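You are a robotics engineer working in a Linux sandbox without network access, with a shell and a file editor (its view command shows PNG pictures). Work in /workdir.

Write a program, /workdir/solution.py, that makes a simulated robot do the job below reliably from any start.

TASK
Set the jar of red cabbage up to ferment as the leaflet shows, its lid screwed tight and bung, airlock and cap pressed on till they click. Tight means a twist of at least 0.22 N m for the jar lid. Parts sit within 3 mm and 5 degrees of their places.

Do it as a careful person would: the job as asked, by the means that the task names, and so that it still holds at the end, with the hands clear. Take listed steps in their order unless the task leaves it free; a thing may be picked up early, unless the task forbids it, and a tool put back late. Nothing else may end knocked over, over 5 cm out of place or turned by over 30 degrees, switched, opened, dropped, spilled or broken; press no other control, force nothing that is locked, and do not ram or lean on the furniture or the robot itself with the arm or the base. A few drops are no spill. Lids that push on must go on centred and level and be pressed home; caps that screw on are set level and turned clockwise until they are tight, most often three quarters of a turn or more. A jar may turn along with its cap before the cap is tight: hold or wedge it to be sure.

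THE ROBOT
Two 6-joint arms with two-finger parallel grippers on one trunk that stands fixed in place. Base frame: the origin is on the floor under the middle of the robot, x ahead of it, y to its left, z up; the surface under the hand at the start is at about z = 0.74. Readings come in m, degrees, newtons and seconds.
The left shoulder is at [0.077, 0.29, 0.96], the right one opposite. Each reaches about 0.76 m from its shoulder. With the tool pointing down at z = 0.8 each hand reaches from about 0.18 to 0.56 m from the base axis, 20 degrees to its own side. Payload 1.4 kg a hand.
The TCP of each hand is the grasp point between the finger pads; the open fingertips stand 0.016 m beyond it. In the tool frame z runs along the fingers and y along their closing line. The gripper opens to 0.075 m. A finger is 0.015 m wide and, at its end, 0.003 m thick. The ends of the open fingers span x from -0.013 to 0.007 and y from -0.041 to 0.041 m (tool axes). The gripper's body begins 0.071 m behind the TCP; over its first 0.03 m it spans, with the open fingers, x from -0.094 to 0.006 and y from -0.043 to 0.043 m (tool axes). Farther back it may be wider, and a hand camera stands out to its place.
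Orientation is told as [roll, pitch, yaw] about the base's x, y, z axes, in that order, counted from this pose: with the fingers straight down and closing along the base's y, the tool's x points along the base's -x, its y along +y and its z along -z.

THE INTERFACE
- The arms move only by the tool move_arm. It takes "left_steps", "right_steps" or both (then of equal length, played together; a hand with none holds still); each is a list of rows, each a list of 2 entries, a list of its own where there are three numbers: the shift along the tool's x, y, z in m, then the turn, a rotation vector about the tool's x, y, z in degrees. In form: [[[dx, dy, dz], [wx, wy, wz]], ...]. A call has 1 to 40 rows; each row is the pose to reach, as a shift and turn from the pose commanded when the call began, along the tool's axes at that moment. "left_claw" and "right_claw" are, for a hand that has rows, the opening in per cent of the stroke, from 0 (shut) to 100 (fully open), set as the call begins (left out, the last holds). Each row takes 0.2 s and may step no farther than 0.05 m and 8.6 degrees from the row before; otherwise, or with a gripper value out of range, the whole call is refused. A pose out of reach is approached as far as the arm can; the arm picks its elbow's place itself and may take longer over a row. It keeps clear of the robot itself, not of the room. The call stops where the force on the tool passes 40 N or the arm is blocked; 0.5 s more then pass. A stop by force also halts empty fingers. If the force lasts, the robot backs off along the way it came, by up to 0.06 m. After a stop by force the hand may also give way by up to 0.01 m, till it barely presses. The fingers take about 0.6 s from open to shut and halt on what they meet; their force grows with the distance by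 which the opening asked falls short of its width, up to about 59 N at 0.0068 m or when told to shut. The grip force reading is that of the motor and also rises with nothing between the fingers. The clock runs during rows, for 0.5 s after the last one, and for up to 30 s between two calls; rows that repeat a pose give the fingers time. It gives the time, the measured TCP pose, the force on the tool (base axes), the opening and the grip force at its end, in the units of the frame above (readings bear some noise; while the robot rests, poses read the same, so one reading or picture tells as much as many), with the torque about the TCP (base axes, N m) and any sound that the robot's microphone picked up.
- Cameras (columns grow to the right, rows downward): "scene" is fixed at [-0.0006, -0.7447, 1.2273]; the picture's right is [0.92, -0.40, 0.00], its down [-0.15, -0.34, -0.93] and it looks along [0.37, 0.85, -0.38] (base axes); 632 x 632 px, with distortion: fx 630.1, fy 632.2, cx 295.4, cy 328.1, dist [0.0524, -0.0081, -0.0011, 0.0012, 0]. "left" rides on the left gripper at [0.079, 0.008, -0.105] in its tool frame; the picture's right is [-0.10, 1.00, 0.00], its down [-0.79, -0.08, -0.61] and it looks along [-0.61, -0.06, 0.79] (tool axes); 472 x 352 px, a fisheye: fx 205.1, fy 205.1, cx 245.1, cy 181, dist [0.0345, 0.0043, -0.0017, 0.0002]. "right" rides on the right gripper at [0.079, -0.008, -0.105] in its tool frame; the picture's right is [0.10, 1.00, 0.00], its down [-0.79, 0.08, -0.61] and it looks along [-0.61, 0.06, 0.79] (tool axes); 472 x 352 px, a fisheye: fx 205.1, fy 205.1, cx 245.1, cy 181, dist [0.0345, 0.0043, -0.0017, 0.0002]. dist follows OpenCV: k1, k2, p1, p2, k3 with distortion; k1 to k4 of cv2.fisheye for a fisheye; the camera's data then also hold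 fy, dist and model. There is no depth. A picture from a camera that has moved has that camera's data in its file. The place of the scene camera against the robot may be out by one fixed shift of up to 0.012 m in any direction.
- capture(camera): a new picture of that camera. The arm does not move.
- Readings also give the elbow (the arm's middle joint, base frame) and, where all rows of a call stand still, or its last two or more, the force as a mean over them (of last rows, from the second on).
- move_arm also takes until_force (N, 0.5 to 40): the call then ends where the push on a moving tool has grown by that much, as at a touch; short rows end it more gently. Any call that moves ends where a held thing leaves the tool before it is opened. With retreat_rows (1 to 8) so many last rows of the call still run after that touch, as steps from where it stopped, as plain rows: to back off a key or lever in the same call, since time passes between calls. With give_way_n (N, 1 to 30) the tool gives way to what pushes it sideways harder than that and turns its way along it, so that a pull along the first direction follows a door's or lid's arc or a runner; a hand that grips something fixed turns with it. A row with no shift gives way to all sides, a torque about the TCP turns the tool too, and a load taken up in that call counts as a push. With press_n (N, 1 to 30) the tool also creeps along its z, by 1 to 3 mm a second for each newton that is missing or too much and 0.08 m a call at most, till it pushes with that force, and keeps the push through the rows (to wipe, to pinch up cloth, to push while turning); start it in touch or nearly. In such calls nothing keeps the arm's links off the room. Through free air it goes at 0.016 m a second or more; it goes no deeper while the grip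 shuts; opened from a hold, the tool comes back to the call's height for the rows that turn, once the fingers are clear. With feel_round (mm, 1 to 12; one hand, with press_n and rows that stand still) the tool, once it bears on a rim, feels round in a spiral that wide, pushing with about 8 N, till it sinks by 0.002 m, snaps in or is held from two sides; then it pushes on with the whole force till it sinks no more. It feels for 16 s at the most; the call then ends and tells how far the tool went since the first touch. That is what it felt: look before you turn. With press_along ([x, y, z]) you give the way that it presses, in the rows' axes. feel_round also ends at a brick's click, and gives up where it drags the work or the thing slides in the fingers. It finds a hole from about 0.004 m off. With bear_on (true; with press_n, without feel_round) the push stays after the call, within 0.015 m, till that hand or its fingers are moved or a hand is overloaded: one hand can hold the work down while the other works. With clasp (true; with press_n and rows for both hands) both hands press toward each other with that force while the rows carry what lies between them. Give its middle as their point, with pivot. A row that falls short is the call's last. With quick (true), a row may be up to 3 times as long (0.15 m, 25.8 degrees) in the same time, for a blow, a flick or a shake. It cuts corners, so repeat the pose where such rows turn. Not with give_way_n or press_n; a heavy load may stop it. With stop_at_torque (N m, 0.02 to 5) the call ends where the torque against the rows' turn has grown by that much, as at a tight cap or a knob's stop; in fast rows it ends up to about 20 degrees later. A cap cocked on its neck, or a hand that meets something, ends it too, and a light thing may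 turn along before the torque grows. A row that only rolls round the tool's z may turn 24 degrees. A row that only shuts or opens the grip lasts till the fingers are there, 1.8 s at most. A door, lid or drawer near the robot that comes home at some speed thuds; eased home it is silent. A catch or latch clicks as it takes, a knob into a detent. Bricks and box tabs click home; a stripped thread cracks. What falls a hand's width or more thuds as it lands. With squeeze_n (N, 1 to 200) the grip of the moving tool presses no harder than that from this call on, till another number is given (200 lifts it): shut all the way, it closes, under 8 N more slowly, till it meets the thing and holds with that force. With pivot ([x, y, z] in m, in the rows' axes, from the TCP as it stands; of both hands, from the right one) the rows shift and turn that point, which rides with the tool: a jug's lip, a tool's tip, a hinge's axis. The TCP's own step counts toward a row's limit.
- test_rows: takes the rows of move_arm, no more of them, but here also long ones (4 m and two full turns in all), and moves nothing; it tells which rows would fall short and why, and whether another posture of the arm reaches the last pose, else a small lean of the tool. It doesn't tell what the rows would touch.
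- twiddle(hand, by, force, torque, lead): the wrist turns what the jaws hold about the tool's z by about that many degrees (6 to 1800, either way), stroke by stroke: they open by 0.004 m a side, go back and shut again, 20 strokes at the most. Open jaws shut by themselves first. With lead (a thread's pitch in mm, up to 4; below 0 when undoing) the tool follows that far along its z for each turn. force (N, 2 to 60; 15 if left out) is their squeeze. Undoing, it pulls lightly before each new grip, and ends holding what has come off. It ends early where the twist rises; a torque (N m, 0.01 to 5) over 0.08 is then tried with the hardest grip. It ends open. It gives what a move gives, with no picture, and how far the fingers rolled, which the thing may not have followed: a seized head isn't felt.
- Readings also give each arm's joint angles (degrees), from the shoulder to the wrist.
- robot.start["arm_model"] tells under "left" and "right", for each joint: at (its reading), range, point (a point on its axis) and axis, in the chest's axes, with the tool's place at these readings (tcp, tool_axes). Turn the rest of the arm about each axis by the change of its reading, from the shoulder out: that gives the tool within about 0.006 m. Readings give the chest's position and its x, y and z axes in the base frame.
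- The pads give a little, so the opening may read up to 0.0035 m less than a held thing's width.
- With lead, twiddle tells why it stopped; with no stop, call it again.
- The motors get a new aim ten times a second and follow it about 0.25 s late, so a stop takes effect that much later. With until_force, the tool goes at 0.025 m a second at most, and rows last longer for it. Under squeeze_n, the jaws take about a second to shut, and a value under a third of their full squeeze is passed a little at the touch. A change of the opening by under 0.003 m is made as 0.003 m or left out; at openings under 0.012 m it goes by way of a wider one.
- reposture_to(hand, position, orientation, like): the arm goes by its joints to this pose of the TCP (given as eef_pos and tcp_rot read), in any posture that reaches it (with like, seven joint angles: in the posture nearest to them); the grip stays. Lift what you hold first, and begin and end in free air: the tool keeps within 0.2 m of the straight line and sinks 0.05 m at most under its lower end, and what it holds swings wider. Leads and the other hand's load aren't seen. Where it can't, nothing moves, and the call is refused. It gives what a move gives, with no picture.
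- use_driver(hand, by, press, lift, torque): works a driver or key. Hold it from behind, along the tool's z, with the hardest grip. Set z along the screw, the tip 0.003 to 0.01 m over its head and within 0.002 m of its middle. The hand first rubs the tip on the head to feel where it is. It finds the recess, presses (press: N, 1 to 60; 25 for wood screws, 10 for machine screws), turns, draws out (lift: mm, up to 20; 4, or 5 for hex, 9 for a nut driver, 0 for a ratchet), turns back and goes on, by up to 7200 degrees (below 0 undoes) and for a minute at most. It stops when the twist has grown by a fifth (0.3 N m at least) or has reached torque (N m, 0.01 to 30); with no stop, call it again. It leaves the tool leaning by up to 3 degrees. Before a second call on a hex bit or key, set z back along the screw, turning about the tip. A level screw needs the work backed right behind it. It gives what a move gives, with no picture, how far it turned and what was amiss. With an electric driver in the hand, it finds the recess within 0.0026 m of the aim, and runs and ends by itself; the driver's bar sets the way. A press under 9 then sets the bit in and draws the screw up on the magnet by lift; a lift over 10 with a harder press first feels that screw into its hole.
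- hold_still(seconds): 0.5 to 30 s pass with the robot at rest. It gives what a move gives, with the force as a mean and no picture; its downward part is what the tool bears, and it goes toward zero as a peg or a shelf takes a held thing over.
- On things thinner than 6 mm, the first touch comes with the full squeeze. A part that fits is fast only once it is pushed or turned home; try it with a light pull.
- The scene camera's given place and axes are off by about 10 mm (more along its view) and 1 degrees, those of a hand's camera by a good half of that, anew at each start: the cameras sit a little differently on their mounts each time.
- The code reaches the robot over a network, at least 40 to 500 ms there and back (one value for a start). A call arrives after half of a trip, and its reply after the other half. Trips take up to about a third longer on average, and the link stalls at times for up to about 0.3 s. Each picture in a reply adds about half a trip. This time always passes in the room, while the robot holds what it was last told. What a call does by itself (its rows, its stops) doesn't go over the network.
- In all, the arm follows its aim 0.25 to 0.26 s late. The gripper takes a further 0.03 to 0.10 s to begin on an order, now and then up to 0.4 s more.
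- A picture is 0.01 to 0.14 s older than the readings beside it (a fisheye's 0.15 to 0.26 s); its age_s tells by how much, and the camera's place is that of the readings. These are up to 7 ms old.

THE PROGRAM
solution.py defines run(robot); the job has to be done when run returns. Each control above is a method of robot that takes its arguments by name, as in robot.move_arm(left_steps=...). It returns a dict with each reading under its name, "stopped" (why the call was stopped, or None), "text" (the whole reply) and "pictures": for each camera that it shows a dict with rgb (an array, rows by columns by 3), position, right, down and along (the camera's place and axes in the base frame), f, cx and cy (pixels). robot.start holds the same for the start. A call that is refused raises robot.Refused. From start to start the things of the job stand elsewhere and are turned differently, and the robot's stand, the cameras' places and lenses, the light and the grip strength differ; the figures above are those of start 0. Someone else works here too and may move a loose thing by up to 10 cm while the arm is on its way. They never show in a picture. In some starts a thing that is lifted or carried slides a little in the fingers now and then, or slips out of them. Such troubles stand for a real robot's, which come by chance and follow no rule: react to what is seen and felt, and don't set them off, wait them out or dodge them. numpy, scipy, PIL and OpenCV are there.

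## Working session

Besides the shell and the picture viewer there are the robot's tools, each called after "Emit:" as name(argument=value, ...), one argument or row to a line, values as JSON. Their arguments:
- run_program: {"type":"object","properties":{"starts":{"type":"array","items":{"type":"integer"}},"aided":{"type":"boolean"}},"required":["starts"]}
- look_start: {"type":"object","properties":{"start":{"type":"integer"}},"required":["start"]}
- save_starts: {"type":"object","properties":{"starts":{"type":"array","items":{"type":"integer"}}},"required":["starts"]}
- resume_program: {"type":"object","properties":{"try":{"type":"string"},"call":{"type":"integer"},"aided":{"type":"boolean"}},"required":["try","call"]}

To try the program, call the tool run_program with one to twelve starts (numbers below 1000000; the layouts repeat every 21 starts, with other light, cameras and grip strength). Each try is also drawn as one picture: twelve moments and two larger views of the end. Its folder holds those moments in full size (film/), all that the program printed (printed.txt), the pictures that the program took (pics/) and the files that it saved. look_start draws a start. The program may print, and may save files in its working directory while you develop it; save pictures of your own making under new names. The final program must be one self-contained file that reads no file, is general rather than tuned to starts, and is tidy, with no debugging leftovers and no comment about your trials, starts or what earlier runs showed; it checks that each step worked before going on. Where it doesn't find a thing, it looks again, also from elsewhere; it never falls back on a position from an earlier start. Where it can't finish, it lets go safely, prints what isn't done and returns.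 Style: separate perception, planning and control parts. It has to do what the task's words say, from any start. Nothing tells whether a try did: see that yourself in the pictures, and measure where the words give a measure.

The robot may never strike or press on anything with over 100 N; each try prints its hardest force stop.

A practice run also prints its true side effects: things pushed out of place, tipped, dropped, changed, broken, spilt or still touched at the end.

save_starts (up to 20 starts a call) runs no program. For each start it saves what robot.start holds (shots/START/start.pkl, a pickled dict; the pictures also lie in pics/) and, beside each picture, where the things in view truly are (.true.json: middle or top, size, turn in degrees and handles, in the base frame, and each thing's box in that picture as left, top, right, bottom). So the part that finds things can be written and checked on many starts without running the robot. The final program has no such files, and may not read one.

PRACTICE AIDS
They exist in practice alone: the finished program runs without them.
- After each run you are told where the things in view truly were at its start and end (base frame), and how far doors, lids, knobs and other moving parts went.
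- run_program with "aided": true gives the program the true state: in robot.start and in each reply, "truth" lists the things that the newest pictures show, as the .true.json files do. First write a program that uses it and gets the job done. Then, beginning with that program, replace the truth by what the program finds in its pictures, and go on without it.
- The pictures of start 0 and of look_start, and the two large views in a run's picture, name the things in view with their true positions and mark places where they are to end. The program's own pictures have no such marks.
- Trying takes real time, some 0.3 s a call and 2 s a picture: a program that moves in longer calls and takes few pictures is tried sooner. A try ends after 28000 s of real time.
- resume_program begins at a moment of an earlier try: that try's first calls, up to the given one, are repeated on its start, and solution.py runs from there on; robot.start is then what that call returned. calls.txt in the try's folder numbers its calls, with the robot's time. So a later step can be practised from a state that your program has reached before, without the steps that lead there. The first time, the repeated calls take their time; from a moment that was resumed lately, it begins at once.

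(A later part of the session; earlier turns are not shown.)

```bash
cd /workdir && cat src/30_planning*
```

```text
# =============================================================================
# Planning: clearances, grasps and paths
# =============================================================================

# Spheres in the tool (x, y, z, radius) that cover a finger, with y counted from its pad, and the hand.
FINGER_SPHERES = MM * np.array([
    (4, 1.5, 13, 3), (-3, 1.5, 13, 3), (3, 2.5, 3, 4), (-12, 2, 3, 4), (2, 4, -10, 5), (-10, 3, -10, 5),
    (-22, 2, -10, 5), (0, 7, -24, 8), (-15, 5, -24, 8), (-32, 3, -24, 8), (-3, 11, -40, 13),
    (-22, 8, -40, 12), (-42, 7, -38, 12), (-60, 7, -42, 12), (-80, 3, -48, 11), (-4, 13, -54, 16),
    (-30, 12, -55, 16), (-55, 11, -57, 15), (-80, 9, -59, 15)])
HAND_SPHERES = MM * np.array(
    [(x, y, -76, 22) for x in (-10, -44, -78) for y in (-28, 0, 28)]
    + [(-44, 0, z, 38) for z in (-105, -140, -175)]
    + [(88, -8, -117, 25), (88, 8, -117, 25), (55, 0, -125, 15), (20, 0, -125, 15)])
LINK_RADII = MM * np.array([50, 50, 55, 55, 50, 50, 50, 50, 45, 45])

BEAM = (np.array([-0.10, -0.485, 0.83]), np.array([0.16, 0.485, 0.90]))
NECK_RADIUS, JAR_HEIGHT = 0.043, 0.15
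TRANSIT_GAP = 0.02

# The point of the tool that is put on a thing's axis, and the end of the shut fingers.
GRASP_POINT, FINGERTIP = np.array([0.001, 0.0, 0.008]), np.array([0.001, 0.0, 0.016])

# How a thing is gripped: height of the grasp, width there, squeeze (N).
Grip = namedtuple("Grip", "height width squeeze")
GRIPS = {
    "grid": Grip(0.036, 0.011, 25), "weight": Grip(0.0135, 0.054, 30),
    "lid": Grip(0.029, 0.046, 40), "bung": Grip(0.0275, 0.028, 25),
    "airlock": Grip(0.055, 0.034, 25), "float": Grip(0.033, 0.022, 15),
    "cap": Grip(0.0135, 0.042, 20),
}

# How a thing is tugged. Some are pinched: at a height on the axis, where they have a width.
PINCHES = {"bung": (0.024, 0.028), "airlock": (0.009, 0.008), "float": (0.028, 0.022), "cap": (0.011, 0.042)}
# On others the shut fingers bear down, with a corner in the hole or their flat side on the stem:
# how far their end then lies beyond the axis, and how far the hand is best rolled.
HOOKS = {"weight": (0.003, 55 * DEG), "lid": (0.003, 55 * DEG), "grid": (0.012, 90 * DEG)}
HOOK_GAP = 0.005
Tug = namedtuple("Tug", "side hand opening twist")

HEADINGS = np.arange(-180, 180, 10) * DEG
TILTS = np.arange(-140, 141, 5) * DEG
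ROLLS = np.array([0, -10, 10, -18, 18, -24, 24, -28, 28, -32, 32]) * DEG


def open_width(kind, T):
    return GRIPS[kind].width + 2 * (0.005 if is_lying(T) else 0.008)


def hand_on(kind, heading, tilt):
    """Pose of the tool, in a thing's own axes, that grips it with this heading and tilt."""
    R = hand_rotation(heading, tilt)
    return pose(R, UP * GRIPS[kind].height - R @ GRASP_POINT)


def robot_spheres(world, side, q, opening, load=np.zeros((0, 4))):
    """Centres and radii of spheres that cover an arm, its hand and what that holds."""
    finger = FINGER_SPHERES + [0, opening / 2, 0, 0]
    spheres = np.vstack([finger, finger * [1, -1, 1, 1], HAND_SPHERES, load])
    tool = world.tool(side, q)
    hand = spheres[:, :3] @ np.swapaxes(tool[..., :3, :3], -1, -2) + tool[..., None, :3, 3]
    _, points, axes = arm_chain(side, q + world.joint_errors(side, q))
    _, shoulder, elbow, wrist, palm, _ = np.moveaxis(points + world.errors[side][10:13], -2, 0)
    links = ([shoulder + share * (elbow - shoulder) for share in (0.5, 0.75, 1)]
             + [elbow + share * (wrist - elbow) for share in (0.25, 0.5, 0.75, 1)]
             + [(wrist + palm) / 2, palm, palm + 0.062 * axes[..., 4, :]])
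    return np.concatenate([hand, np.stack(links, -2)], -2), np.r_[spheres[:, 3], LINK_RADII]


def load_spheres(kind, T):
    """Small spheres on the rims of a thing at pose T."""
    points = np.vstack([rim_points(radius, z, 10)[0] for radius, bottom, top in SHAPES[kind] for z in (bottom, top)])
    return np.c_[carry(T, points), np.full(len(points), 1 * MM)]


def ring_distance(points, inner, outer, bottom, top):
    radius = np.hypot(points[..., 0], points[..., 1])
    across = np.maximum(inner - radius, radius - outer)
    along = np.maximum(bottom - points[..., 2], points[..., 2] - top)
    return np.hypot(np.maximum(across, 0), np.maximum(along, 0)) + np.minimum(np.maximum(across, along), 0)


def solid_rings(kind):
    if kind == "jar":
        return [(NECK_RADIUS, radius_of("jar"), 0.0, JAR_HEIGHT), (-1, NECK_RADIUS, 0.0, height_of("cabbage"))]
    if kind == "stand":
        return [(-1, 0.042, 0.0, height_of("stand"))]
    return [(-1, radius, bottom, top) for radius, bottom, top in SHAPES[kind]]


class Room:
    """What one arm has to keep clear of. moved gives things other poses; None takes them away."""

    def __init__(self, world, side, opening, q=None, moved=None, laden=True):
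        self.world, self.side, self.opening, self.margin = world, side, opening, 0.0
        poses = {name: thing.pose for name, thing in world.things.items() if thing.holder is None}
        poses.update(moved or {})
        self.solids = [(inverse(T), solid_rings(world.things[name].kind))
                       for name, T in poses.items() if T is not None]
        self.load = np.vstack([np.zeros((0, 4))] + [load_spheres(thing.kind, thing.pose)
                              for thing in world.things.values() if laden and thing.holder == side])
        other = other_side(side)
        self.other_arm = robot_spheres(world, other, PARKED[other] if q is None else q[other], STROKE)

    def solid_gaps(self, points):
        """The distance of each point from the nearest thing that stands on the table."""
        gaps = [np.full(points.shape[:-1], 1.0)]
        for back, rings in self.solids:
            local = carry(back, points)
            gaps += [ring_distance(local, *ring) for ring in rings]
        if self.world.leaflet is not None:
            x, y, z = np.moveaxis(carry(inverse(self.world.leaflet), points), -1, 0)
            gaps.append(np.max([(LEAFLET_LEAN * z - x) / np.hypot(1, LEAFLET_LEAN), x - 0.2,
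                                np.abs(y) - LEAFLET_WIDTH / 2, z - LEAFLET_HEIGHT], 0) - 0.012)
        return np.min(gaps, 0)

    def clearance(self, q):
        """The least gap between the arm and the room for each row of joint readings."""
        centres, radii = robot_spheres(self.world, self.side, np.atleast_2d(q), self.opening, self.load)
        gaps = [centres[..., 2] - TABLE_Z, length(centres - np.clip(centres, *BEAM)), self.solid_gaps(centres)]
        gaps += [ring_distance(centres - base, -1, 0.06, -0.07, 0.03) for base in ARM_BASE.values()]
        gap = (np.min(gaps, 0) - radii).min(-1)
        others, other_radii = self.other_arm
        near = length(centres - others.mean(0)).min(-1) < 0.45
        apart = length(centres[near][:, ::2, None] - others[::2]) - radii[::2, None] - other_radii[::2]
        gap[near] = np.minimum(gap[near], apart.min((1, 2), initial=1) - 0.03)
        return gap - self.margin

    def strain(self, T, lifts=(0.0,)):
        """How awkward each tool pose is, also when raised by each lift; infinite if it can't be had."""
        flat = T.reshape(-1, 4, 4)
        cost = np.zeros(len(flat))
        for lift in lifts:
            rows = np.flatnonzero(np.isfinite(cost))
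            q = self.world.joints_for(self.side, shifted(flat[rows], lift * UP))
            slack, gap = joint_room(q), np.zeros(len(rows))
            if (slack > 0).any():
                gap[slack > 0] = self.clearance(q[slack > 0])
            each = (np.exp(-np.maximum(slack, 0) / (5 * DEG)) + np.exp(-np.maximum(gap, 0) / (2 * MM))
                    + 0.15 * q[:, 4] ** 2 + 0.04 * q[:, 5] ** 2)
            cost[rows] = np.where(gap > 0, np.maximum(cost[rows], each), np.inf)
        return cost.reshape(T.shape[:-2])


def grasp_options(kind, T):
    """Tool poses that grip a thing at T, one row for each of the TILTS.

    One that is upside down is taken near its middle. A lying one may also be taken from somewhat aside,
    with less depth to stay clear of the table.
    """
    if not is_lying(T):
        lower = 0 if is_upright(T) else GRIPS[kind].height - 0.6 * height_of(kind)
        return T @ shifted(hand_on(kind, HEADINGS, TILTS[:, None]), -lower * UP)
    rolls = np.r_[ROLLS, ROLLS]
    headings = heading_of(T[2, :2]) + rolls + np.repeat([0, np.pi], len(ROLLS))
    short = max(0.014 - radius_of(kind), 0) + 0.007 * np.abs(rolls)
    return T @ hand_on(kind, headings, TILTS[:, None]) @ pose(p=np.outer(-short, UP))


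def pick_lift(kind, T):
    """How far over its grasp the hand stops to look at a thing."""
    return 0.035 + (height_of(kind) - GRIPS[kind].height if is_upright(T) else radius_of(kind))


def pick_strains(world, side, name, T):
    """For each of the TILTS, the easiest way to pick a thing from T or put it there, and its strain."""
    kind = world.things[name].kind
    options = grasp_options(kind, T)
    lift = pick_lift(kind, T)
    room = Room(world, side, open_width(kind, T), moved={name: T}, laden=False)
    strain = room.strain(options, (0, lift / 3, lift)) + 4 * options[..., 2, 1] ** 2
    able = np.isfinite(strain)
    centres, radii = robot_spheres(world, side, world.joints_for(side, options[able]), room.opening)
    gaps = Room(world, side, room.opening, moved={name: None}).solid_gaps(centres) - radii
    strain[able] += np.exp(-gaps.min(-1) / (7 * MM))
    best = strain.argmin(1)
    return options[np.arange(len(best)), best], strain.min(1)


def place_strains(world, side, name, seat, lifts):
    """For each of the TILTS, the strain of bringing a thing to its seat with the best heading."""
    kind = world.things[name].kind
    room = Room(world, side, GRIPS[kind].width + 2 * RELEASE_PLAY, moved={name: None}, laden=False)
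    return room.strain(grasp_options(kind, seat), lifts).min(1) + 0.25 * np.minimum(np.abs(TILTS), 1.2) ** 2


RELEASE_PLAY, KNOB_OPENING = 0.003, 0.062
Pick = namedtuple("Pick", "side hand relay")


def plan_pick(world, name, seat, lifts, sides=SIDES):
    """How to pick a thing up so that it can go to its seat, if need be by way of a place on the table."""
    here = world.things[name].pose
    picks = {side: pick_strains(world, side, name, here) for side in sides}
    places = {side: place_strains(world, side, name, seat, lifts) for side in SIDES}
    best, plan = np.inf, None
    for side, (hands, strain) in picks.items():
        total = strain + places[side]
        if total.min() < best:
            best, plan = total.min(), Pick(side, hands[total.argmin()], None)
    if best < RELAY_STRAIN or not any(np.isfinite(strain).any() for _, strain in picks.values()):
        return plan
    for spot in relay_spots(world, name, here):
        there = {side: pick_strains(world, side, name, spot)[1] for side in SIDES}
        onward = min((there[side] + places[side]).min() for side in SIDES)
        for side, (hands, strain) in picks.items():
            first = strain + there[side] + 0.25 * np.minimum(np.abs(TILTS), 1.2) ** 2
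            if 0.3 * first.min() + onward + RELAY_COST < best:
                best, plan = 0.3 * first.min() + onward + RELAY_COST, Pick(side, hands[first.argmin()], spot)
    return plan


RELAY_STRAIN, RELAY_COST = 1.8, 0.6


def footprint(kind):
    return 0.07 if kind == "jar" else 0.05 if kind == "stand" else np.hypot(radius_of(kind), height_of(kind) / 2)


def elbow_room(world, name, places):
    """The gap that a thing would leave to its nearest neighbour at each place."""
    gaps = [length(places - middle_of(thing.kind, thing.pose)[:2]) - footprint(thing.kind)
            for other, thing in world.things.items() if other != name and thing.holder is None]
    return np.min(gaps, 0) - footprint(world.things[name].kind)


def free_places(world, name):
    """Places on the table's middle, the roomiest first, where a thing can be put down for a while."""
    top = cv2.morphologyEx(world.free_table.astype(np.uint8), cv2.MORPH_CLOSE, np.ones((15, 15), np.uint8))
    cells = np.dstack([MAP_X, MAP_Y])
    room = np.minimum(cv2.distanceTransform(top, cv2.DIST_L2, 5) * MAP_STEP - 0.06, elbow_room(world, name, cells))
    room[(MAP_X < 0.24) | (MAP_X > 0.56) | (np.abs(MAP_Y) > 0.4)] = 0
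    places = []
    while len(places) < 10 and room.max() > 0.015:
        places.append(cells[np.unravel_index(room.argmax(), room.shape)])
        room[length(cells - places[-1]) < 0.07] = 0
    return places


def relay_spots(world, name, T):
    """Poses at free places for a thing that now rests at T. One that is upside down is let fall onto its side."""
    turns, lean = ((-0.7, 0, 0.7), 0.0) if is_lying(T) else ((-2, 2, np.pi), -20 * DEG)
    for place in free_places(world, name):
        if is_upright(T):
            yield standing(place)
        else:
            for base, turn in product(ARM_BASE.values(), turns):
                yield lying(world.things[name].kind, place, heading_of(place - base[:2]) + turn, lean)


def tug_holds(world, side, name):
    """Tool poses that hook a thing or pinch it, not always squarely; their opening and strains."""
    kind, T = world.things[name].kind, world.things[name].pose
    away = outward(side, T)
    turns = (-45, -30, -18, -10, 0, 10, 18, 30, 45)
    turn, tilt, roll = (values.ravel() * DEG for values in np.meshgrid(turns, range(15, 76, 2), range(-110, 111, 10)))
    R = hand_rotation(heading_of(away) + turn, tilt) @ rot_z(roll)
    if kind in PINCHES:
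        height, width = PINCHES[kind]
        hands, opening = pose(R, carry(T, UP * height) - R @ GRASP_POINT), width + 0.032
        strain = 3 * (R[:, :, 1] @ T[:3, 2]) ** 2
    else:
        beyond, best_roll = HOOKS[kind]
        hands, opening = pose(R, T[:3, 3] + (height_of(kind) + HOOK_GAP) * UP + beyond * away - R @ FINGERTIP), 0.0
        strain = tilt ** 2 + (np.abs(roll) - best_roll) ** 2
    strain += Room(world, side, opening).strain(hands, (0, 0.015, 0.04))
    easiest = [index for index in strain.argsort()[:100] if np.isfinite(strain[index])]
    return hands[easiest], opening, strain[easiest]


def plan_tug(world, name):
    """How the fingertips can pull a thing over the table, and turn a lying one, so that it is easier to grip."""
    thing = world.things[name]
    body = load_spheres(thing.kind, thing.pose)[:, :3]
    best, plan = np.inf, None
    for side in SIDES:
        hands, opening, strain = tug_holds(world, side, name)
        room = Room(world, side, opening, moved={name: None})
        least_gap = min(room.solid_gaps(body).min() - 3 * MM, 0.008)
        directions = rot_z(np.arange(-75, 76, 25) * DEG) @ -outward(side, thing.pose) if len(hands) else ()
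        turns = (-0.7, 0, 0.7) if is_lying(thing.pose) else (0,)
        for direction, distance, turn in product(directions, (0.03, 0.06, 0.09), turns):
            twist = np.r_[distance * direction, turn * UP]
            paths = np.array([nudged(hands, share * twist) for share in (0.25, 0.5, 0.75, 1)])
            strains = strain + room.strain(paths).max(0)
            hand, moves = hands[strains.argmin()], paths[:, strains.argmin()] @ inverse(hands[strains.argmin()])
            if np.isfinite(strains.min()) and all(room.solid_gaps(carry(T, body)).min() > least_gap for T in moves):
                end = moves[-1] @ thing.pose
                grip = min(pick_strains(world, arm, name, end)[1].min() for arm in SIDES)
                cost = strains.min() + min(grip, 5) + 15 * min(length(end[:3, 3] - ARM_BASE[arm]) for arm in SIDES)
                if cost < best:
                    best, plan = cost, Tug(side, hand, opening, twist)
    return plan


def plan_place(room, in_hand, seat, lifts):
    """The easiest tool pose that puts a held thing on its seat, turned any way about its axis."""
    spins = np.arange(-180, 180, 2 if is_lying(seat) else 5) * DEG
    options = seat @ pose(rot_z(spins)) @ inverse(in_hand)
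    strain = room.strain(options, lifts) + 3 * np.abs(options[:, 2, 1])
    return options[strain.argmin()] if np.isfinite(strain.min()) else None


def plan_press(world, name):
    """The arm and the tool pose that grip a fitted part as steeply as can be, to press on it hard."""
    options = [(strain + 3 * tilt ** 2, side, hand) for side in SIDES
               for tilt, hand, strain in zip(TILTS, *pick_strains(world, side, name, world.things[name].pose))]
    cost, side, hand = min(options, key=lambda option: option[0])
    return Pick(side, hand, None) if np.isfinite(cost) else None


Stroke = namedtuple("Stroke", "side tilt first last")


def plan_stroke(world, lid):
    """A long, easy clockwise stroke on the knob of the lid at this pose, from a first to a last heading."""
    best, plan = 0.0, None
    tilts = np.arange(0, 66, 5) * DEG
    for side in SIDES:
        headings = heading_of(outward(side, lid)) + np.arange(-90, 91, 5) * DEG
        room = Room(world, side, KNOB_OPENING, moved={"lid": lid})
        for tilt, row in zip(tilts, room.strain(lid @ hand_on("lid", headings, tilts[:, None]), (0, 0.016))):
            for count in range(4, 26):
                worst = np.lib.stride_tricks.sliding_window_view(row, count + 1).max(1)
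                merit = count / (1 + worst.min() + tilt ** 2) ** 2
                if merit > best:
                    best, plan = merit, Stroke(side, tilt, headings[worst.argmin() + count], headings[worst.argmin()])
    return plan


def plan_view(room, point, across, below):
    """A tool pose from which the hand's camera sees a point from close by, at right angles to across.

    The picture is also to show the jar's near side, down to so far below the point.
    """
    distance, heading, dip, bearing = np.meshgrid((0.17, 0.21, 0.26, 0.32, 0.4), HEADINGS,
                                                  np.array([5, 20, 35]) * DEG, np.array([10, 22, 34]) * DEG)
    sight = hand_rotation(heading, np.pi / 2 - dip)[..., 2]
    R = hand_rotation(heading, np.pi / 2 - dip - bearing)
    options = pose(R, point - distance[..., None] * sight - R @ room.world.mounts[room.side][:3, 3])
    lowest_dip = np.arctan2(distance * np.sin(dip) + below, distance * np.cos(dip) - radius_of("jar"))
    room.margin = 0.03
    cost = (room.strain(options) + 6 * distance + 2 * (dip - 20 * DEG) ** 2 + 2 * np.cos(heading - across) ** 2
            + (lowest_dip - dip - bearing > 6 * DEG))
    return options.reshape(-1, 4, 4)[cost.argmin()] if np.isfinite(cost.min()) else None


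def plan_close_view(world, point, heading):
    """The arm and the tool pose that show a point on the table from close by, looking about along a heading."""
    turn, dip, bearing = np.meshgrid(np.arange(-40, 41, 10) * DEG, np.array([25, 35, 45, 55]) * DEG,
                                     np.array([0, 10, 20]) * DEG)
    sight = hand_rotation(heading + turn, np.pi / 2 - dip)[..., 2]
    R = hand_rotation(heading + turn, np.pi / 2 - dip - bearing)
    best, plan = np.inf, None
    for side in (side for side in SIDES if world.held_by(side) is None):
        room = Room(world, side, STROKE)
        room.margin = 0.012
        options = pose(R, point - 0.17 * sight - R @ world.mounts[side][:3, 3])
        lines = point - sight[..., None, :] * np.arange(0.05, 0.17, 0.02)[:, None]
        hidden = room.solid_gaps(lines).min(-1) < 0.01
        cost = room.strain(options) + 4 * turn ** 2 + 2 * dip ** 2 + np.where(hidden, np.inf, 0)
        if cost.min() < best:
            best, plan = cost.min(), (side, options.reshape(-1, 4, 4)[cost.argmin()])
    return plan


def joint_line(start, goal, step):
    count = max(1, int(np.ceil(np.abs(goal - start).max() / step)))
    return start + np.outer(np.arange(1, count + 1) / count, goal - start)


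def plan_path(room, start, goal):
    """Corners of a clear path in joint space, the goal included; None if none is found."""
    ends = np.array([start, goal])
    end_gaps, end_tools = room.clearance(ends), room.world.tool(room.side, ends)

    def is_clear(a, b):
        q = joint_line(a, b, 1.5 * DEG)
        away = length(forward(room.side, q)[:, None, :3, 3] - forward(room.side, ends)[:, :3, 3])
        needed = np.minimum((end_gaps - 2 * MM + 0.15 * away).min(1), TRANSIT_GAP)
        return np.all(room.clearance(q) > needed)

    if is_clear(start, goal):
        return [goal]
    random = np.random.default_rng(0)
    raised = [room.world.joints_for(room.side, shifted(end_tools, UP * lift)) for lift in (0.03, 0.06, 0.12, 0.2)]
    for count, scatter in ((150, 0.15), (400, 0.4)):
        between = start + random.uniform(-0.1, 1.1, (count, 1)) * (goal - start)
        nodes = np.vstack(raised + [between + random.normal(0, scatter, (count, 6))])
        nodes = nodes[joint_room(nodes) > 0]
        nodes = np.vstack([ends, nodes[room.clearance(nodes) > TRANSIT_GAP]])
        costs = length((nodes[:, None] - nodes) * [1.5, 1.5, 1.2, 0.8, 0.6, 0.3]) + 0.1
        checked = set()
        for _ in range(300):
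            previous = dijkstra(costs, indices=1, return_predecessors=True)[1]
            if previous[0] < 0:
                break
            route = [0]
            while route[-1] != 1:
                route.append(previous[route[-1]])
            for a, b in set(zip(route, route[1:])) - checked:
                checked.add((a, b))
                if not is_clear(nodes[a], nodes[b]):
                    costs[a, b] = costs[b, a] = 0
            if all(costs[a, b] for a, b in zip(route, route[1:])):
                return list(nodes[route[1:]])
    return None
```

```bash
cd /workdir && cat src/40_control*; cat dev/harness.py
```

```text
# =============================================================================
# Control: moving, gripping and looking
# =============================================================================


class Trouble(Exception):
    """Something did not go as planned; the step may be tried anew."""


def read_pose(reply, side):
    R = Rotation.from_euler("xyz", reply[side + "_tcp_rot"], degrees=True).as_matrix()
    return pose(R @ FINGERS_DOWN, reply[side + "_eef_pos"])


def as_row(T):
    return [T[:3, 3].tolist(), (rot_vector(T[:3, :3]) / DEG).tolist()]


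STILL = as_row(np.eye(4))

# How far each joint gives under a torque (rad per N m): in its motor, which is read, and beyond it.
MOTOR_GIVE = np.array([0.1, 0.1, 0.1, 4.0, 4.0, 5.0]) * DEG
LINK_GIVE = np.array([0.04, 0.05, 0.18, 0.4, 0.8, 0.5]) * DEG

# The arm counts as blocked once its command leads it by 0.1 m. A push that leans a little outward
# bends the wrist less, so that more force is to be had within that lead.
LONGEST_LEAD = 0.093
PRESS_LEAN = 0.12


class Rig:
    """The robot's arms and cameras. The tool poses that it takes and gives are true ones, as estimated."""

    def __init__(self, robot, world):
        self.robot, self.world = robot, world
        self.opening = dict.fromkeys(SIDES, STROKE)
        self.white, self.sounds = {}, ""
        self._note(robot.start)
        self.aim = dict(self.read)
        self.given_mounts = {side: inverse(self.read[side]) @ View(robot.start["pictures"][side]).given_pose
                             for side in SIDES}

    def _note(self, reply):
        self.reply = reply
        self.sounds += str(reply.get("heard") or "")
        self.read = {side: read_pose(reply, side) for side in SIDES}
        self.q = {side: solve_joints(side, self.read[side]) for side in SIDES}

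    def tool(self, side):
        return self.world.tool(side, self.q[side])

    def pose_of(self, name):
        return self.world.pose_of(name, self.q)

    def width(self, side):
        return self.reply[side + "_grip_width"]

    def force(self, side):
        return np.array(self.reply.get(side + "_mean force", self.reply[side + "_force"]))

    def room(self, side, **options):
        return Room(self.world, side, max(self.opening[side], self.width(side)), self.q, **options)

    def moment_of(self, pictures):
        views = {}
        for camera, picture in pictures.items():
            view = views[camera] = View(picture)
            if camera in SIDES:
                self.read[camera] = view.given_pose @ inverse(self.given_mounts[camera])
                self.q[camera] = solve_joints(camera, self.read[camera])
            white = view.table_colour()
            if white is not None:
                self.white[camera] = white
            view.balance(self.white.get(camera, np.array([200.0, 190.0, 165.0])))
        return Moment(dict(self.q), views)

    def capture(self, *cameras):
        return self.moment_of({camera: self.robot.capture(camera=camera)["pictures"][camera] for camera in cameras})

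    def command(self, side, rows, opening=None, **options):
        """One call of move_arm."""
        if opening is not None:
            self.opening[side] = opening
            options[side + "_claw"] = float(np.clip(100 * opening / STROKE, 0, 100))
        try:
            self._note(self.robot.move_arm(**{side + "_steps": rows}, **options))
        except self.robot.Refused as refusal:
            raise Trouble(f"a move of the {side} arm was refused: {refusal}") from refusal
        if self.reply["stopped"]:
            self.aim[side] = self.read[side]
            raise Trouble(f"the {side} arm was stopped: {self.reply['stopped']}")

    def lead(self, side, path, rest=2, opening=None):
        """Command rows of joint readings and rest at the last one, even if a load holds the arm back."""
        tools = forward(side, np.array(list(path) + [path[-1]] * rest))
        for chunk in np.array_split(tools, -(-len(tools) // 40)):
            self.command(side, [as_row(T) for T in inverse(self.aim[side]) @ chunk], opening)
            self.aim[side], opening = chunk[-1], None

    def way_to(self, side, goal):
        return list(joint_line(solve_joints(side, self.aim[side]), goal, 3 * DEG))

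    def relax(self, side):
        """Stop pushing on anything."""
        self.lead(side, self.way_to(side, self.q[side]))

    def follow(self, side, path, **options):
        """Run through rows of joint readings in free air. Later moves make up for how the arm trails."""
        self.lead(side, path, **options)
        lag = twist_between(self.aim[side], self.read[side])
        self.aim[side] = nudged(self.aim[side], lag / 2 if length(lag[:3]) < 8 * MM else lag)
        if length(lag[:3]) > 0.03:
            raise Trouble(f"the {side} arm didn't get where it should")

    def line(self, side, goal, step=0.012, **options):
        """Move the tool straight to a pose."""
        start = self.tool(side)
        twist = twist_between(start, goal)
        count = int(max(length(twist[:3]) / step, length(twist[3:]) / (3 * DEG))) + 1
        poses = np.array([nudged(start, twist * (i + 1) / count) for i in range(count)])
        self.follow(side, self.world.joints_for(side, poses), **options)

    def settle(self, side, goal, tolerance=0.6 * MM, point=GRASP_POINT):
        """Move to a pose close by, and again while friction leaves a point of the tool off sideways."""
        for _ in range(5):
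            self.line(side, goal)
            if length((carry(self.tool(side), point) - carry(goal, point))[:2]) < tolerance:
                break

    def travel(self, side, goal, opening=None):
        """Go to joint readings by a way that is clear of the room."""
        room = self.room(side)
        room.opening = max(room.opening, opening or 0)
        corners = plan_path(room, self.q[side], goal)
        if corners is None:
            raise Trouble(f"no clear way for the {side} arm")
        path = [self.q[side]]
        for corner in corners:
            tools = forward(side, joint_line(path[-1], corner, 1 * DEG))
            steps = np.array([twist_between(a, b) for a, b in zip(tools, tools[1:])] + [np.zeros(6)])
            fastest = max(length(steps[:, :3]).max() / 0.035, length(steps[:, 3:]).max() / (7 * DEG), 1 / 6)
            path += list(joint_line(path[-1], corner, 1 * DEG / fastest)) + [corner]
        self.follow(side, path[1:], opening=opening)

    def go(self, side, T, opening=None):
        self.travel(side, self.world.joints_for(side, T), opening)

    def park(self, side):
        if np.abs(self.q[side] - PARKED[side]).max() > 2 * DEG:
            self.travel(side, PARKED[side])

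    def loaded_joints(self, side, T, point, force):
        """Joints to command so that a point of the tool at T exerts a force."""
        q = self.world.joints_for(side, T)
        return q + (MOTOR_GIVE + LINK_GIVE) * load_torques(side, q, point, force)

    def press(self, side, point, most, travel):
        """Push a point of the tool down, ever harder, till something snaps home.

        The soft joints are led ahead by what they will give. Ends unloaded; returns the force reached.
        """
        start, idle = self.tool(side), self.force(side)
        way = PRESS_LEAN * outward(side, start) - UP
        torques = load_torques(side, self.q[side], point, way)
        give = load_torques(side, self.q[side], point, -UP) @ ((MOTOR_GIVE + LINK_GIVE) * torques)
        sunk, force, felt, trim = 0.0, 0.0, np.zeros(3), np.zeros(3)
        while not self.snapped() and felt[2] < most and force < most + 8 and sunk < travel:
            force += min(2.5, (3 * MM if force < 2 else 6 * MM) / max(give, 1e-4))
            goal = self.loaded_joints(side, shifted(start, -sunk * UP), point, force * way + trim)
            if length((forward(side, goal) - self.read[side])[:3, 3]) > LONGEST_LEAD:
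                break
            self.lead(side, self.way_to(side, goal))
            felt = self.force(side) - idle
            bent = LINK_GIVE * torques * np.clip(felt[2], 0, force)
            depth = (carry(start, point) - carry(self.world.tool(side, self.q[side] - bent), point))[2]
            force, sunk = max(force - (depth - sunk) / max(give, 5e-4), 0), depth
            aside = felt + felt[2] * way
            if felt[2] > 3 and length(aside) > 1:
                trim = np.clip(trim + 0.4 * (aside - unit(aside)), -6, 6)
        self.lead(side, self.way_to(side, self.world.joints_for(side, shifted(start, -sunk * UP))))
        return felt[2]

    def snapped(self):
        return "snap" in self.sounds or "click" in self.sounds

    def shut(self, side, squeeze):
        self.command(side, [STILL] * 3, 0.0, squeeze_n=squeeze)
        return self.width(side)

    def open(self, side, opening):
        self.command(side, [STILL] * 2, opening)


# ---------------------------------------------------------------- dev harness
import pickle as _pk, sys as _sys, traceback as _tb, time as _time
np.set_printoptions(precision=1,suppress=True,linewidth=200)
_NM={'pickle weight':'weight','jar lid':'lid','rubber bung':'bung','airlock float':'float','airlock cap':'cap','pickling jar':'jar','pressing grid':'grid','airlock':'airlock','airlock stand':'stand','leaflet':'leaflet'}
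class Spy:
    def __init__(s,robot):
        s._r=robot;s.start=robot.start;s.Refused=robot.Refused;s.n=0;s.log=[('start',{},robot.start)];s.f=open('trace.txt','w');s.truth=robot.start.get('truth');s.looks=[];s.events=[]
    def say(s,*a):
        print(*a,file=s.f,flush=True)
    def __getattr__(s,name):
        fn=getattr(s._r,name)
        def call(**kw):
            r=fn(**kw);s.n+=1;s.log.append((name,kw,r));s.truth=r.get('truth',s.truth)
            if name=='capture': s.say('#%d capture %s'%(s.n,kw['camera']));return r
            sd='left' if 'left_steps' in kw or kw.get('hand')=='left' else 'right'
            rows=kw.get(sd+'_steps');o={k:(np.round(v,2).tolist() if not isinstance(v,str) else v) for k,v in kw.items() if not k.endswith('_steps')}
            extra={k:v for k,v in r.items() if not k.startswith(('left','right','chest')) and k not in('t','text','pictures','truth','stopped')}
            s.say('#%d t%.0f %s %s n%d d%s %s -> p%s F%s M%s w%.1f g%.0f %s %s'%(s.n,r['t'],name[:4],sd[0],len(rows or []),np.array(rows[-1][0])*1000 if rows else '',o or '',np.array(r[sd+'_eef_pos'])*1000,np.array(r.get(sd+'_mean force',r[sd+'_force'])),r[sd+'_ft_torque'],r[sd+'_grip_width']*1000,r[sd+'_grasp_force'],'STOP '+str(r['stopped']) if r['stopped'] else '',extra or ''))
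            return r
        return call
    def close(s):
        _pk.dump(s.log,open('log.pkl','wb'));_pk.dump(s.looks,open('looks.pkl','wb'));_pk.dump(s.events,open('events.pkl','wb'))
def state_of(job):
    w=job.world
    d={k:v for k,v in w.__dict__.items() if k!='things'}
    d['things']={n:dict(t.__dict__) for n,t in w.things.items()}
    return _pk.loads(_pk.dumps(dict(world=d,rig={k:v for k,v in job.rig.__dict__.items() if k in('opening','white','given_mounts')},job={k:v for k,v in job.__dict__.items() if k not in('world','rig','first','spy')})))
def world_from(d,w=None):
    w=w or World();w.__dict__.update(_pk.loads(_pk.dumps(d)));th=w.things;w.things={}
    for n,x in th.items():
        t=Thing(x['kind'],x['pose']);t.__dict__.update(x);w.things[n]=t
    return w
def checkpoint(job,tag):
    _pk.dump(state_of(job),open('state_%s.pkl'%tag,'wb'));job.spy.say('== checkpoint',tag,job.spy.n)
def restore(robot,path):
    st=_pk.load(open('/workdir/runs/'+path,'rb'));spy=Spy(robot)
    pics=_pk.load(open('/workdir/shots/0/start.pkl','rb'))['pictures']
    spy.start=dict(robot.start,pictures=pics)
    job=Job(spy);job.spy=spy;job.lost=set();job.searched=set();world_from(st['world'],job.world);job.rig.__dict__.update(st['rig']);job.__dict__.update(st['job']);job.rig._note(robot.start);job.rig.aim=dict(job.rig.read)
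    return job
def fresh(robot):
    spy=Spy(robot);job=Job(spy);job.spy=spy;return job
def true_of(job,name):
    if not job.spy.truth or name not in job.world.things: return None
    k=job.world.things[name].kind;m=middle_of(k,job.rig.pose_of(name))
    c=[x for x in job.spy.truth if _NM.get(x['name'])==k]
    return min(c,key=lambda x:np.linalg.norm(np.array(x['centre'])-m)) if c else None
def compare(job,name,ref='jar'):
    a,b=true_of(job,name),true_of(job,ref)
    if a is None or b is None: return name+' no truth'
    T=job.rig.pose_of(name);est=(middle_of(job.world.things[name].kind,T)-job.rig.pose_of(ref)[:3,3])*1000
    tr=(np.array(a['centre'])-np.r_[b['centre'][:2],b['foot_top_z'][0]])*1000
    return '%s true%s tilt%s est%s tilt%.1f err%s'%(name,tr,a['tilt'],est,angle_between(T[:3,2],UP)/DEG,est-tr)
_DEPTH=[0]
def _wrap(name):
    fn=getattr(World,name)
    def f(self,*a,**k):
        job=_JOB[0]
        if job is not None and not _DEPTH[0]: job.spy.events.append((name,job.spy.n,_pk.loads(_pk.dumps((a,k)))))
        _DEPTH[0]+=1
        try: return fn(self,*a,**k)
        finally: _DEPTH[0]-=1
    setattr(World,name,f)
for _n in('put','loosen','grip','let_go','attach','slide','set_looks'): _wrap(_n)
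_capture=Rig.capture
def _spy_capture(self,*c):
    m=_capture(self,*c);m.n=self.robot.n;m.white=dict(self.white);return m
Rig.capture=_spy_capture
_observe=World.observe
def _spy_observe(self,moments,*a,**k):
    job=_JOB[0]
    if job is not None: job.spy.events.append(('observe',job.spy.n,[dict(n=getattr(m,'n',0),q=m.q,cams=list(m.views),white=getattr(m,'white',dict(job.rig.white))) for m in moments]))
    if job is None or len(moments)>1: return _observe(self,moments,*a,**k)
    before=state_of(job)['world'];r=_observe(self,moments,*a,**k);m=moments[0]
    job.spy.looks.append(dict(n=job.spy.n,q=m.q,cams=list(m.views),white=dict(job.rig.white),before=before,after=state_of(job)['world']))
    job.spy.say('   seen',' '.join('%s.%s:%d/%d'%(c[0],n.replace('weight ','w') if k!='cabbage' else 'cab',v[1],v[0]) for (c,n,k),v in m.counts.items() if v[0]>15))
    for n,t in self.things.items():
        if t.holder: job.spy.say('   held',compare(job,n),'inhand',carry(t.pose,UP*GRIPS[t.kind].height)*1000,'sd',self.doubt(n)[:3]*1000)
    if _sys._getframe(2).f_code.co_name=='check': job.spy.say('   check',compare(job,job.stack[-1]),m.shares(job.stack[-1]))
    return r
World.observe=_spy_observe
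def _tell(cls,name):
    fn=getattr(cls,name)
    def f(self,*a,**k):
        if _JOB[0] is not None: _JOB[0].spy.say('--',name,*[x for x in a if isinstance(x,str)])
        return fn(self,*a,**k)
    setattr(cls,name,f)
for _n in('scan','tug','put_down','press_again','grasp','bring','enter','press_home','screw_lid','recover'): _tell(Job,_n)
_tell(World,'has_moved')
_fs=World.follow_slide
def _spy_fs(self,name,view,height):
    a=self.things[name].pose;_DEPTH[0]+=1
    try: _fs(self,name,view,height)
    finally: _DEPTH[0]-=1
    b=self.things[name].pose
    if a is not b and _JOB[0] is not None: _JOB[0].spy.say('   slid',(carry(b,UP*height)-carry(a,UP*height))*1000,twist_between(a,b)[4]/DEG)
World.follow_slide=_spy_fs
_JOB=[None]
def guarded(job,fn):
    _JOB[0]=job
    try: fn(job)
    except Trouble as t: print('GAVE UP',t);job.finish()
    except Exception: _tb.print_exc(limit=-3,file=_sys.stdout)
    finally: job.spy.close()

_print=print
def print(*a,**k):
    _print(*a,**k)
    if _JOB[0] is not None and 'file' not in k: _JOB[0].spy.say('!!',*a)
```

```bash
cd /workdir && sed -n 1,330p src/50_task*
```

```text
# =============================================================================
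# The task
# =============================================================================

# Poses to survey the table from, for the left arm: bearing and distance from its base, height, twist, tilt.
SURVEY_POSES = np.array([(-35, 0.22, 1.03, -30, 0), (-25, 0.30, 1.04, 0, 10), (-10, 0.40, 1.05, 35, 25),
                         (10, 0.28, 1.03, -40, 8), (30, 0.22, 1.03, 0, 5)])
# What is added to them from one search to the next, so that each looks from elsewhere.
SURVEY_CHANGES = np.array([(0, 0, 0, 0, 0), (-8, 0.05, 0.02, 15, 5), (12, 0.08, 0.03, -20, 15),
                           (-12, 0.0, -0.03, -25, 5)])

# What each part goes onto, and heights of its bottom over the table: where it first meets that,
# where it has surely gone in, where the hand must be able to take it, and where it ends.
Fit = namedtuple("Fit", "base entry inside lowest rest")
FITS = {
    "grid": Fit("jar", 0.150, 0.140, 0.100, 0.100),
    "weight 1": Fit("grid", 0.146, 0.136, 0.134, 0.104),
    "weight 2": Fit("grid", 0.146, 0.136, 0.134, 0.120),
    "lid": Fit("jar", 0.150, 0.1465, 0.1385, 0.1385),
    "bung": Fit("lid", 0.1715, 0.1685, 0.157, 0.157),
    "airlock": Fit("bung", 0.187, 0.181, 0.165, 0.165),
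    "float": Fit("airlock", 0.245, 0.235, 0.230, 0.198),
    "cap": Fit("airlock", 0.245, 0.241, 0.232, 0.232),
}
PUSH_FITS = ("bung", "airlock", "cap")
STANDOFF = 0.022
# How much farther from the hand's camera than it looks the middle of the jar is, and that of any other base.
JAR_BIAS, BASE_BIAS = 0.9 * MM, 0.4 * MM
# Where a part is aimed, ahead of and beside that middle, one try after another till it goes in.
AIMS = MM * np.array([(0, 0), (-1.8, 0), (-0.9, 1.7), (-0.9, -1.7), (1.5, 0), (-3.3, 0), (0.8, 2), (0.8, -2)])
ATTEMPTS = 7
TUG_FORCE, HARDEST_PUSH = 3, 32
THREAD_PITCH, THREAD_TURN = 0.004, 720 * DEG
CLOSING_TORQUE, TIGHT_TORQUE = 0.12, 0.37
LID_LIFT = 0.008


def survey_joints(side, bearing, distance, height, twist, tilt):
    bearing, twist = MIRROR[side] * bearing * DEG, MIRROR[side] * twist * DEG
    place = np.r_[ARM_BASE[side][:2] + distance * np.array([np.cos(bearing), np.sin(bearing)]), height]
    return solve_joints(side, pose(hand_rotation(bearing + twist, tilt * DEG), place))


def is_gripped(kind, width):
    return 0.75 * GRIPS[kind].width - 2 * MM < width < GRIPS[kind].width + 3 * MM


class Job:
    def __init__(self, robot):
        self.world = World()
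        self.rig = Rig(robot, self.world)
        self.first = self.rig.moment_of({side: robot.start["pictures"][side] for side in SIDES})
        self.stack, self.fastened, self.lost, self.searched = ["jar"], set(), set(), set()
        self.cameras, self.searches = SIDES, 0

    # ---- looking

    def scan(self):
        """Pictures of the table from several poses of each free hand."""
        rig, moments = self.rig, []
        free = [side for side in SIDES if self.world.held_by(side) is None]
        for side in free[::-1][:len(free) - 1]:
            rig.park(side)
        for side in free:
            for values in SURVEY_POSES + SURVEY_CHANGES[self.searches % len(SURVEY_CHANGES)]:
                q = survey_joints(side, *values)
                if joint_room(q) > 0 and rig.room(side).clearance(q)[0] > 0.02:
                    rig.travel(side, q, STROKE)
                    moments.append(rig.capture(side))
            rig.park(side)
        self.searches += 1
        return moments

    def survey(self):
        rig, world = self.rig, self.world
        moments = [self.first] + self.scan()
        for side in SIDES:
            views = [moment.views[side] for moment in moments if side in moment.views]
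            world.mounts[side] = calibrate_mount(views, rig.width(side), rig.given_mounts[side])
        build_map(world, moments)
        self.locate(moments)

    def loose_things(self):
        """The things that should be standing or lying on the table."""
        taken = self.stack[1:] + [self.world.held_by(side) for side in SIDES]
        return [name for name in ("jar",) + PARTS if name not in taken]

    def inspect(self, name):
        """Pictures of a thing on the table from close by and from several sides."""
        rig, thing, moments = self.rig, self.world.things[name], []
        for heading in np.array([-70, 0, 70]) * DEG:
            if plan := plan_close_view(self.world, middle_of(thing.kind, thing.pose), heading):
                side, hand = plan
                with suppress(Trouble):
                    rig.park(other_side(side))
                    rig.go(side, hand, STROKE)
                    moments.append(rig.capture(side))
                    self.world.aim_views(moments[-1])
        return moments

    def relocate(self, name, moments):
        """Put a loose thing where the pictures show it, if they do; returns whether they did."""
        world = self.world
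        T = find_on_table(world, name, [view for moment in moments for view in moment.views.values()])
        if T is not None and name == "jar" and name in world.things:
            world.slide(self.stack, 10 * MM, (T - world.things[name].pose)[:3, 3] * [1, 1, 0])
        elif T is not None:
            world.put(name, T, spread_on_table(T, 10))
        return T is not None

    def locate(self, moments):
        """Find the loose things that are lost, or that these pictures don't show where they were thought to be."""
        for name in self.loose_things():
            toppled = name in TOPPLING and name in self.lost
            if toppled or sum(moment.shows(name) for moment in moments) < 2:
                if self.relocate(name, moments) and name in TOPPLING:
                    moments = moments + self.inspect(name)
                    self.relocate(name, moments)
        self.world.observe(moments)
        self.lost = {name for name in self.loose_things() if not any(moment.shows(name) for moment in moments)}

    def find(self, name):
        """Search the table if anything has been lost from sight; this part and the jar have to turn up."""
        needed = {name, "jar"}
        if self.lost & needed or self.lost - self.searched:
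            moments = self.scan()
            self.searched |= self.lost
            self.world.observe(moments)
            self.locate(moments)
        if self.lost & needed:
            raise Trouble(f"the {min(self.lost & needed)} can't be found")

    def seek_fallen(self, name):
        """Look on the table for a part that has been left on the jar and doesn't show there."""
        moments = self.scan()
        self.world.observe(moments)
        if self.relocate(name, moments):
            self.stack.remove(name)
            self.lost.add(name)
            self.world.set_looks(name, self.world.things[name].kind)
            raise Trouble(f"the {name} has fallen off the jar")

    def look(self, *cameras):
        """Take pictures and refine the estimates, allowing for a slide of what the hands hold."""
        world = self.world
        moment = self.rig.capture(*(cameras or self.cameras))
        for side, view in moment.views.items():
            if name := world.held_by(side):
                world.follow_slide(name, view, GRIPS[world.things[name].kind].height)
        world.observe([moment])
        self.lost.update(name for name in self.loose_things()[1:] if moment.misses(name))
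        return moment

    def sight(self, name, deviation, *cameras, share=0.45):
        """Look, and make sure that a thing is about where it was thought to be."""
        group = self.stack if name in self.stack else [name]
        self.world.slide(group, deviation)
        moment = self.look(*cameras)
        name = group[0]
        self.lost.discard(name)
        if any(moment.shows(member, share) for member in group):
            return
        doubtful = name not in self.searched and (name != "jar" or moment.misses(name))
        if doubtful or self.world.has_moved(name, moment):
            self.lost.add(name)
            raise Trouble(f"the {name} isn't where it was")

    def post_observer(self, side, name):
        """Have the other hand's camera watch a part's place from the side, if it can."""
        rig, other, fit = self.rig, other_side(side), FITS[name]
        rig.opening[other] = STROKE
        view = plan_view(rig.room(other), self.seat(name, fit.entry)[:3, 3],
                         heading_of(rig.tool(side)[:3, 1]) + np.pi / 2, 0 if name in PARTS[4:] else fit.entry)
        self.cameras = (side,)
        if view is not None:
            rig.go(other, view, STROKE)
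            self.cameras = SIDES

    # ---- picking up

    def seat(self, name, height, base=None):
        """Pose of a part at this height over the middle of what it goes onto, or of another base."""
        base = self.world.things[base or FITS[name].base]
        return standing(carry(base.pose, UP * height_of(base.kind)), TABLE_Z + height)

    def lifts(self, name):
        fit = FITS[name]
        return np.linspace(0, fit.entry + STANDOFF - fit.lowest, 3)

    def close_in(self, name, side, hand, opening):
        """Bring a hand down to its pose at a thing, by sight."""
        rig, thing = self.rig, self.world.things[name]
        hold = inverse(thing.pose) @ hand
        lift = UP * pick_lift(thing.kind, thing.pose)
        rig.park(other_side(side))
        rig.go(side, shifted(hand, lift), opening)
        self.sight(name, 4 * MM, side, share=0.7 if name in TOPPLING else 0.45)
        if joint_room(self.world.joints_for(side, thing.pose @ hold)) < -2 * DEG:
            raise Trouble(f"the {name} is harder to reach than it seemed")
        rig.line(side, shifted(thing.pose @ hold, lift / 3))
        self.sight(name, 0.0, side, share=0.3)
        self.searched.discard(name)
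        rig.settle(side, thing.pose @ hold, 1.2 * MM)

    def grasp(self, name, side, hand):
        thing = self.world.things[name]
        grip = GRIPS[thing.kind]
        self.close_in(name, side, hand, open_width(thing.kind, thing.pose))
        if not is_gripped(thing.kind, self.rig.shut(side, grip.squeeze)):
            raise Trouble(f"the fingers missed the {name}")
        self.world.grip(name, side, self.rig.q, grip.height)

    def tug(self, name):
        """Pull a thing over the table to where it can be gripped."""
        rig, world, thing = self.rig, self.world, self.world.things[name]
        plan = plan_tug(world, name)
        if plan is None:
            raise Trouble(f"the {name} is out of reach")
        side, hand, opening, twist = plan
        self.close_in(name, side, hand, opening)
        hand, force = rig.tool(side), np.zeros(3)
        if opening:
            rig.shut(side, TUG_FORCE)
        else:
            hand, force = shifted(hand, -HOOK_GAP * UP), -TUG_FORCE * UP
        path = [nudged(hand, share * twist) for share in np.r_[np.zeros(4), np.linspace(0, 1, 20)]]
        rig.lead(side, [rig.loaded_joints(side, T, FINGERTIP, force) for T in path])
        rig.open(side, opening)
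        world.put(name, path[-1] @ inverse(hand) @ thing.pose, spread_on_table(thing.pose, 10))
        rig.lead(side, rig.way_to(side, world.joints_for(side, shifted(path[-1], 0.04 * UP))))
        self.sight(name, 0.0, side)

    def take(self, name):
        """Get a part into a hand in such a way that it can be fitted."""
        for _ in range(4):
            thing = self.world.things[name]
            plan = plan_pick(self.world, name, self.seat(name, FITS[name].lowest), self.lifts(name))
            if plan is None:
                self.tug(name)
                continue
            lift = pick_lift(thing.kind, thing.pose)
            self.grasp(name, plan.side, plan.hand)
            self.withdraw(plan.side, lift)
            self.look(plan.side)
            if plan.relay is None:
                return
            self.put_down(name, plan.relay)
        raise Trouble(f"the {name} can't be gripped in a useful way")

    # ---- carrying and putting down

    def hand_for(self, name, seat):
        """Tool pose near the present one at which a held thing is on the seat."""
        now = self.rig.pose_of(name)
        return pose(swing(now[:3, 2], seat[:3, 2]) @ now[:3, :3], seat[:3, 3]) @ inverse(self.world.things[name].pose)

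    def hover(self, name, seat, lifts):
        """The easiest tool pose that has a held thing over a seat by the last of the lifts; None if there is none."""
        thing = self.world.things[name]
        hand = plan_place(self.rig.room(thing.holder, laden=False), thing.pose, seat, lifts)
        return None if hand is None else shifted(hand, UP * lifts[-1])

    def release(self, name, deviations, rest=None):
        thing = self.world.things[name]
        side = thing.holder
        self.world.let_go(name, self.rig.q, deviations, rest)
        self.rig.open(side, GRIPS[thing.kind].width + 2 * RELEASE_PLAY)

    def withdraw(self, side, height=0.04):
        self.rig.line(side, shifted(self.rig.tool(side), UP * height))

    def put_down(self, name, *wishes):
        """Put a held thing on the table: at a pose wished for, else where it was, else at any free place."""
        rig, thing = self.rig, self.world.things[name]
        side = thing.holder
        for spot in chain(wishes, [thing.resting], relay_spots(self.world, name, thing.resting)):
            if (hand := self.hover(name, spot, (0.004, 0.04))) is not None:
                break
        else:
            raise Trouble(f"there is no place for the {name}")
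        rig.go(side, hand)
        self.look(side)
        rig.line(side, self.hand_for(name, shifted(spot, 5 * MM * UP)))
        rig.line(side, self.hand_for(name, shifted(spot, -1 * MM * UP)))
        self.release(name, spread_on_table(spot, 3), spot)
        self.withdraw(side, pick_lift(thing.kind, spot))
        self.sight(name, 0.0, side)

    def over_seat(self, name):
        """Tool pose that has a held part over its place. If it is held too badly for that, it is put down."""
        hand = self.hover(name, self.seat(name, FITS[name].lowest), self.lifts(name))
        if hand is None:
            self.put_down(name)
            raise Trouble(f"the {name} can't be fitted as it was held")
        return hand

    def bring(self, name):
        """Carry a part over the jar, stopping short of it to see that it is still there."""
        rig, side = self.rig, self.world.things[name].holder
        hand = self.over_seat(name)
        short = shifted(hand, 0.04 * UP - 0.07 * outward(side, hand))
        rig.go(side, short if np.isfinite(rig.room(side).strain(short)) else hand)
        self.sight("jar", 4 * MM, side)
        rig.go(side, self.over_seat(name))
        self.post_observer(side, name)
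        self.sight("jar", 2 * MM)

    # ---- fitting

    def offset(self, name, base=None):
        """Where the bottom of a part is: sideways from its place, and over the table."""
        return self.rig.pose_of(name)[:3, 3] - self.seat(name, 0, base)[:3, 3]

    def aim(self, name, base, ahead=0.0, beside=0.0):
        """The shift, from the middle of a base as it looks, to a point near its true middle."""
        heading = heading_of(self.rig.tool(self.world.things[name].holder)[:3, 1]) - np.pi / 2
        return rot_z(heading) @ [ahead + (JAR_BIAS if base == "jar" else BASE_BIAS), beside, 0]

    def line_up(self, name, height, base, aim):
        """Hold a part upright at this height and off the middle of a base by aim, correcting by sight."""
        rig, thing = self.rig, self.world.things[name]
        for tolerance in np.linspace(0.7, 1.1, 5):
            goal = shifted(self.seat(name, height, base), aim)
            rig.settle(thing.holder, self.hand_for(name, goal), point=thing.pose[:3, 3])
            self.look()
            tilt = angle_between(rig.pose_of(name)[:3, 2], UP)
            if length((self.offset(name, base) - aim)[:2]) < tolerance * MM and tilt < 1.2 * tolerance * DEG:
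                break

    def is_in(self, name):
```

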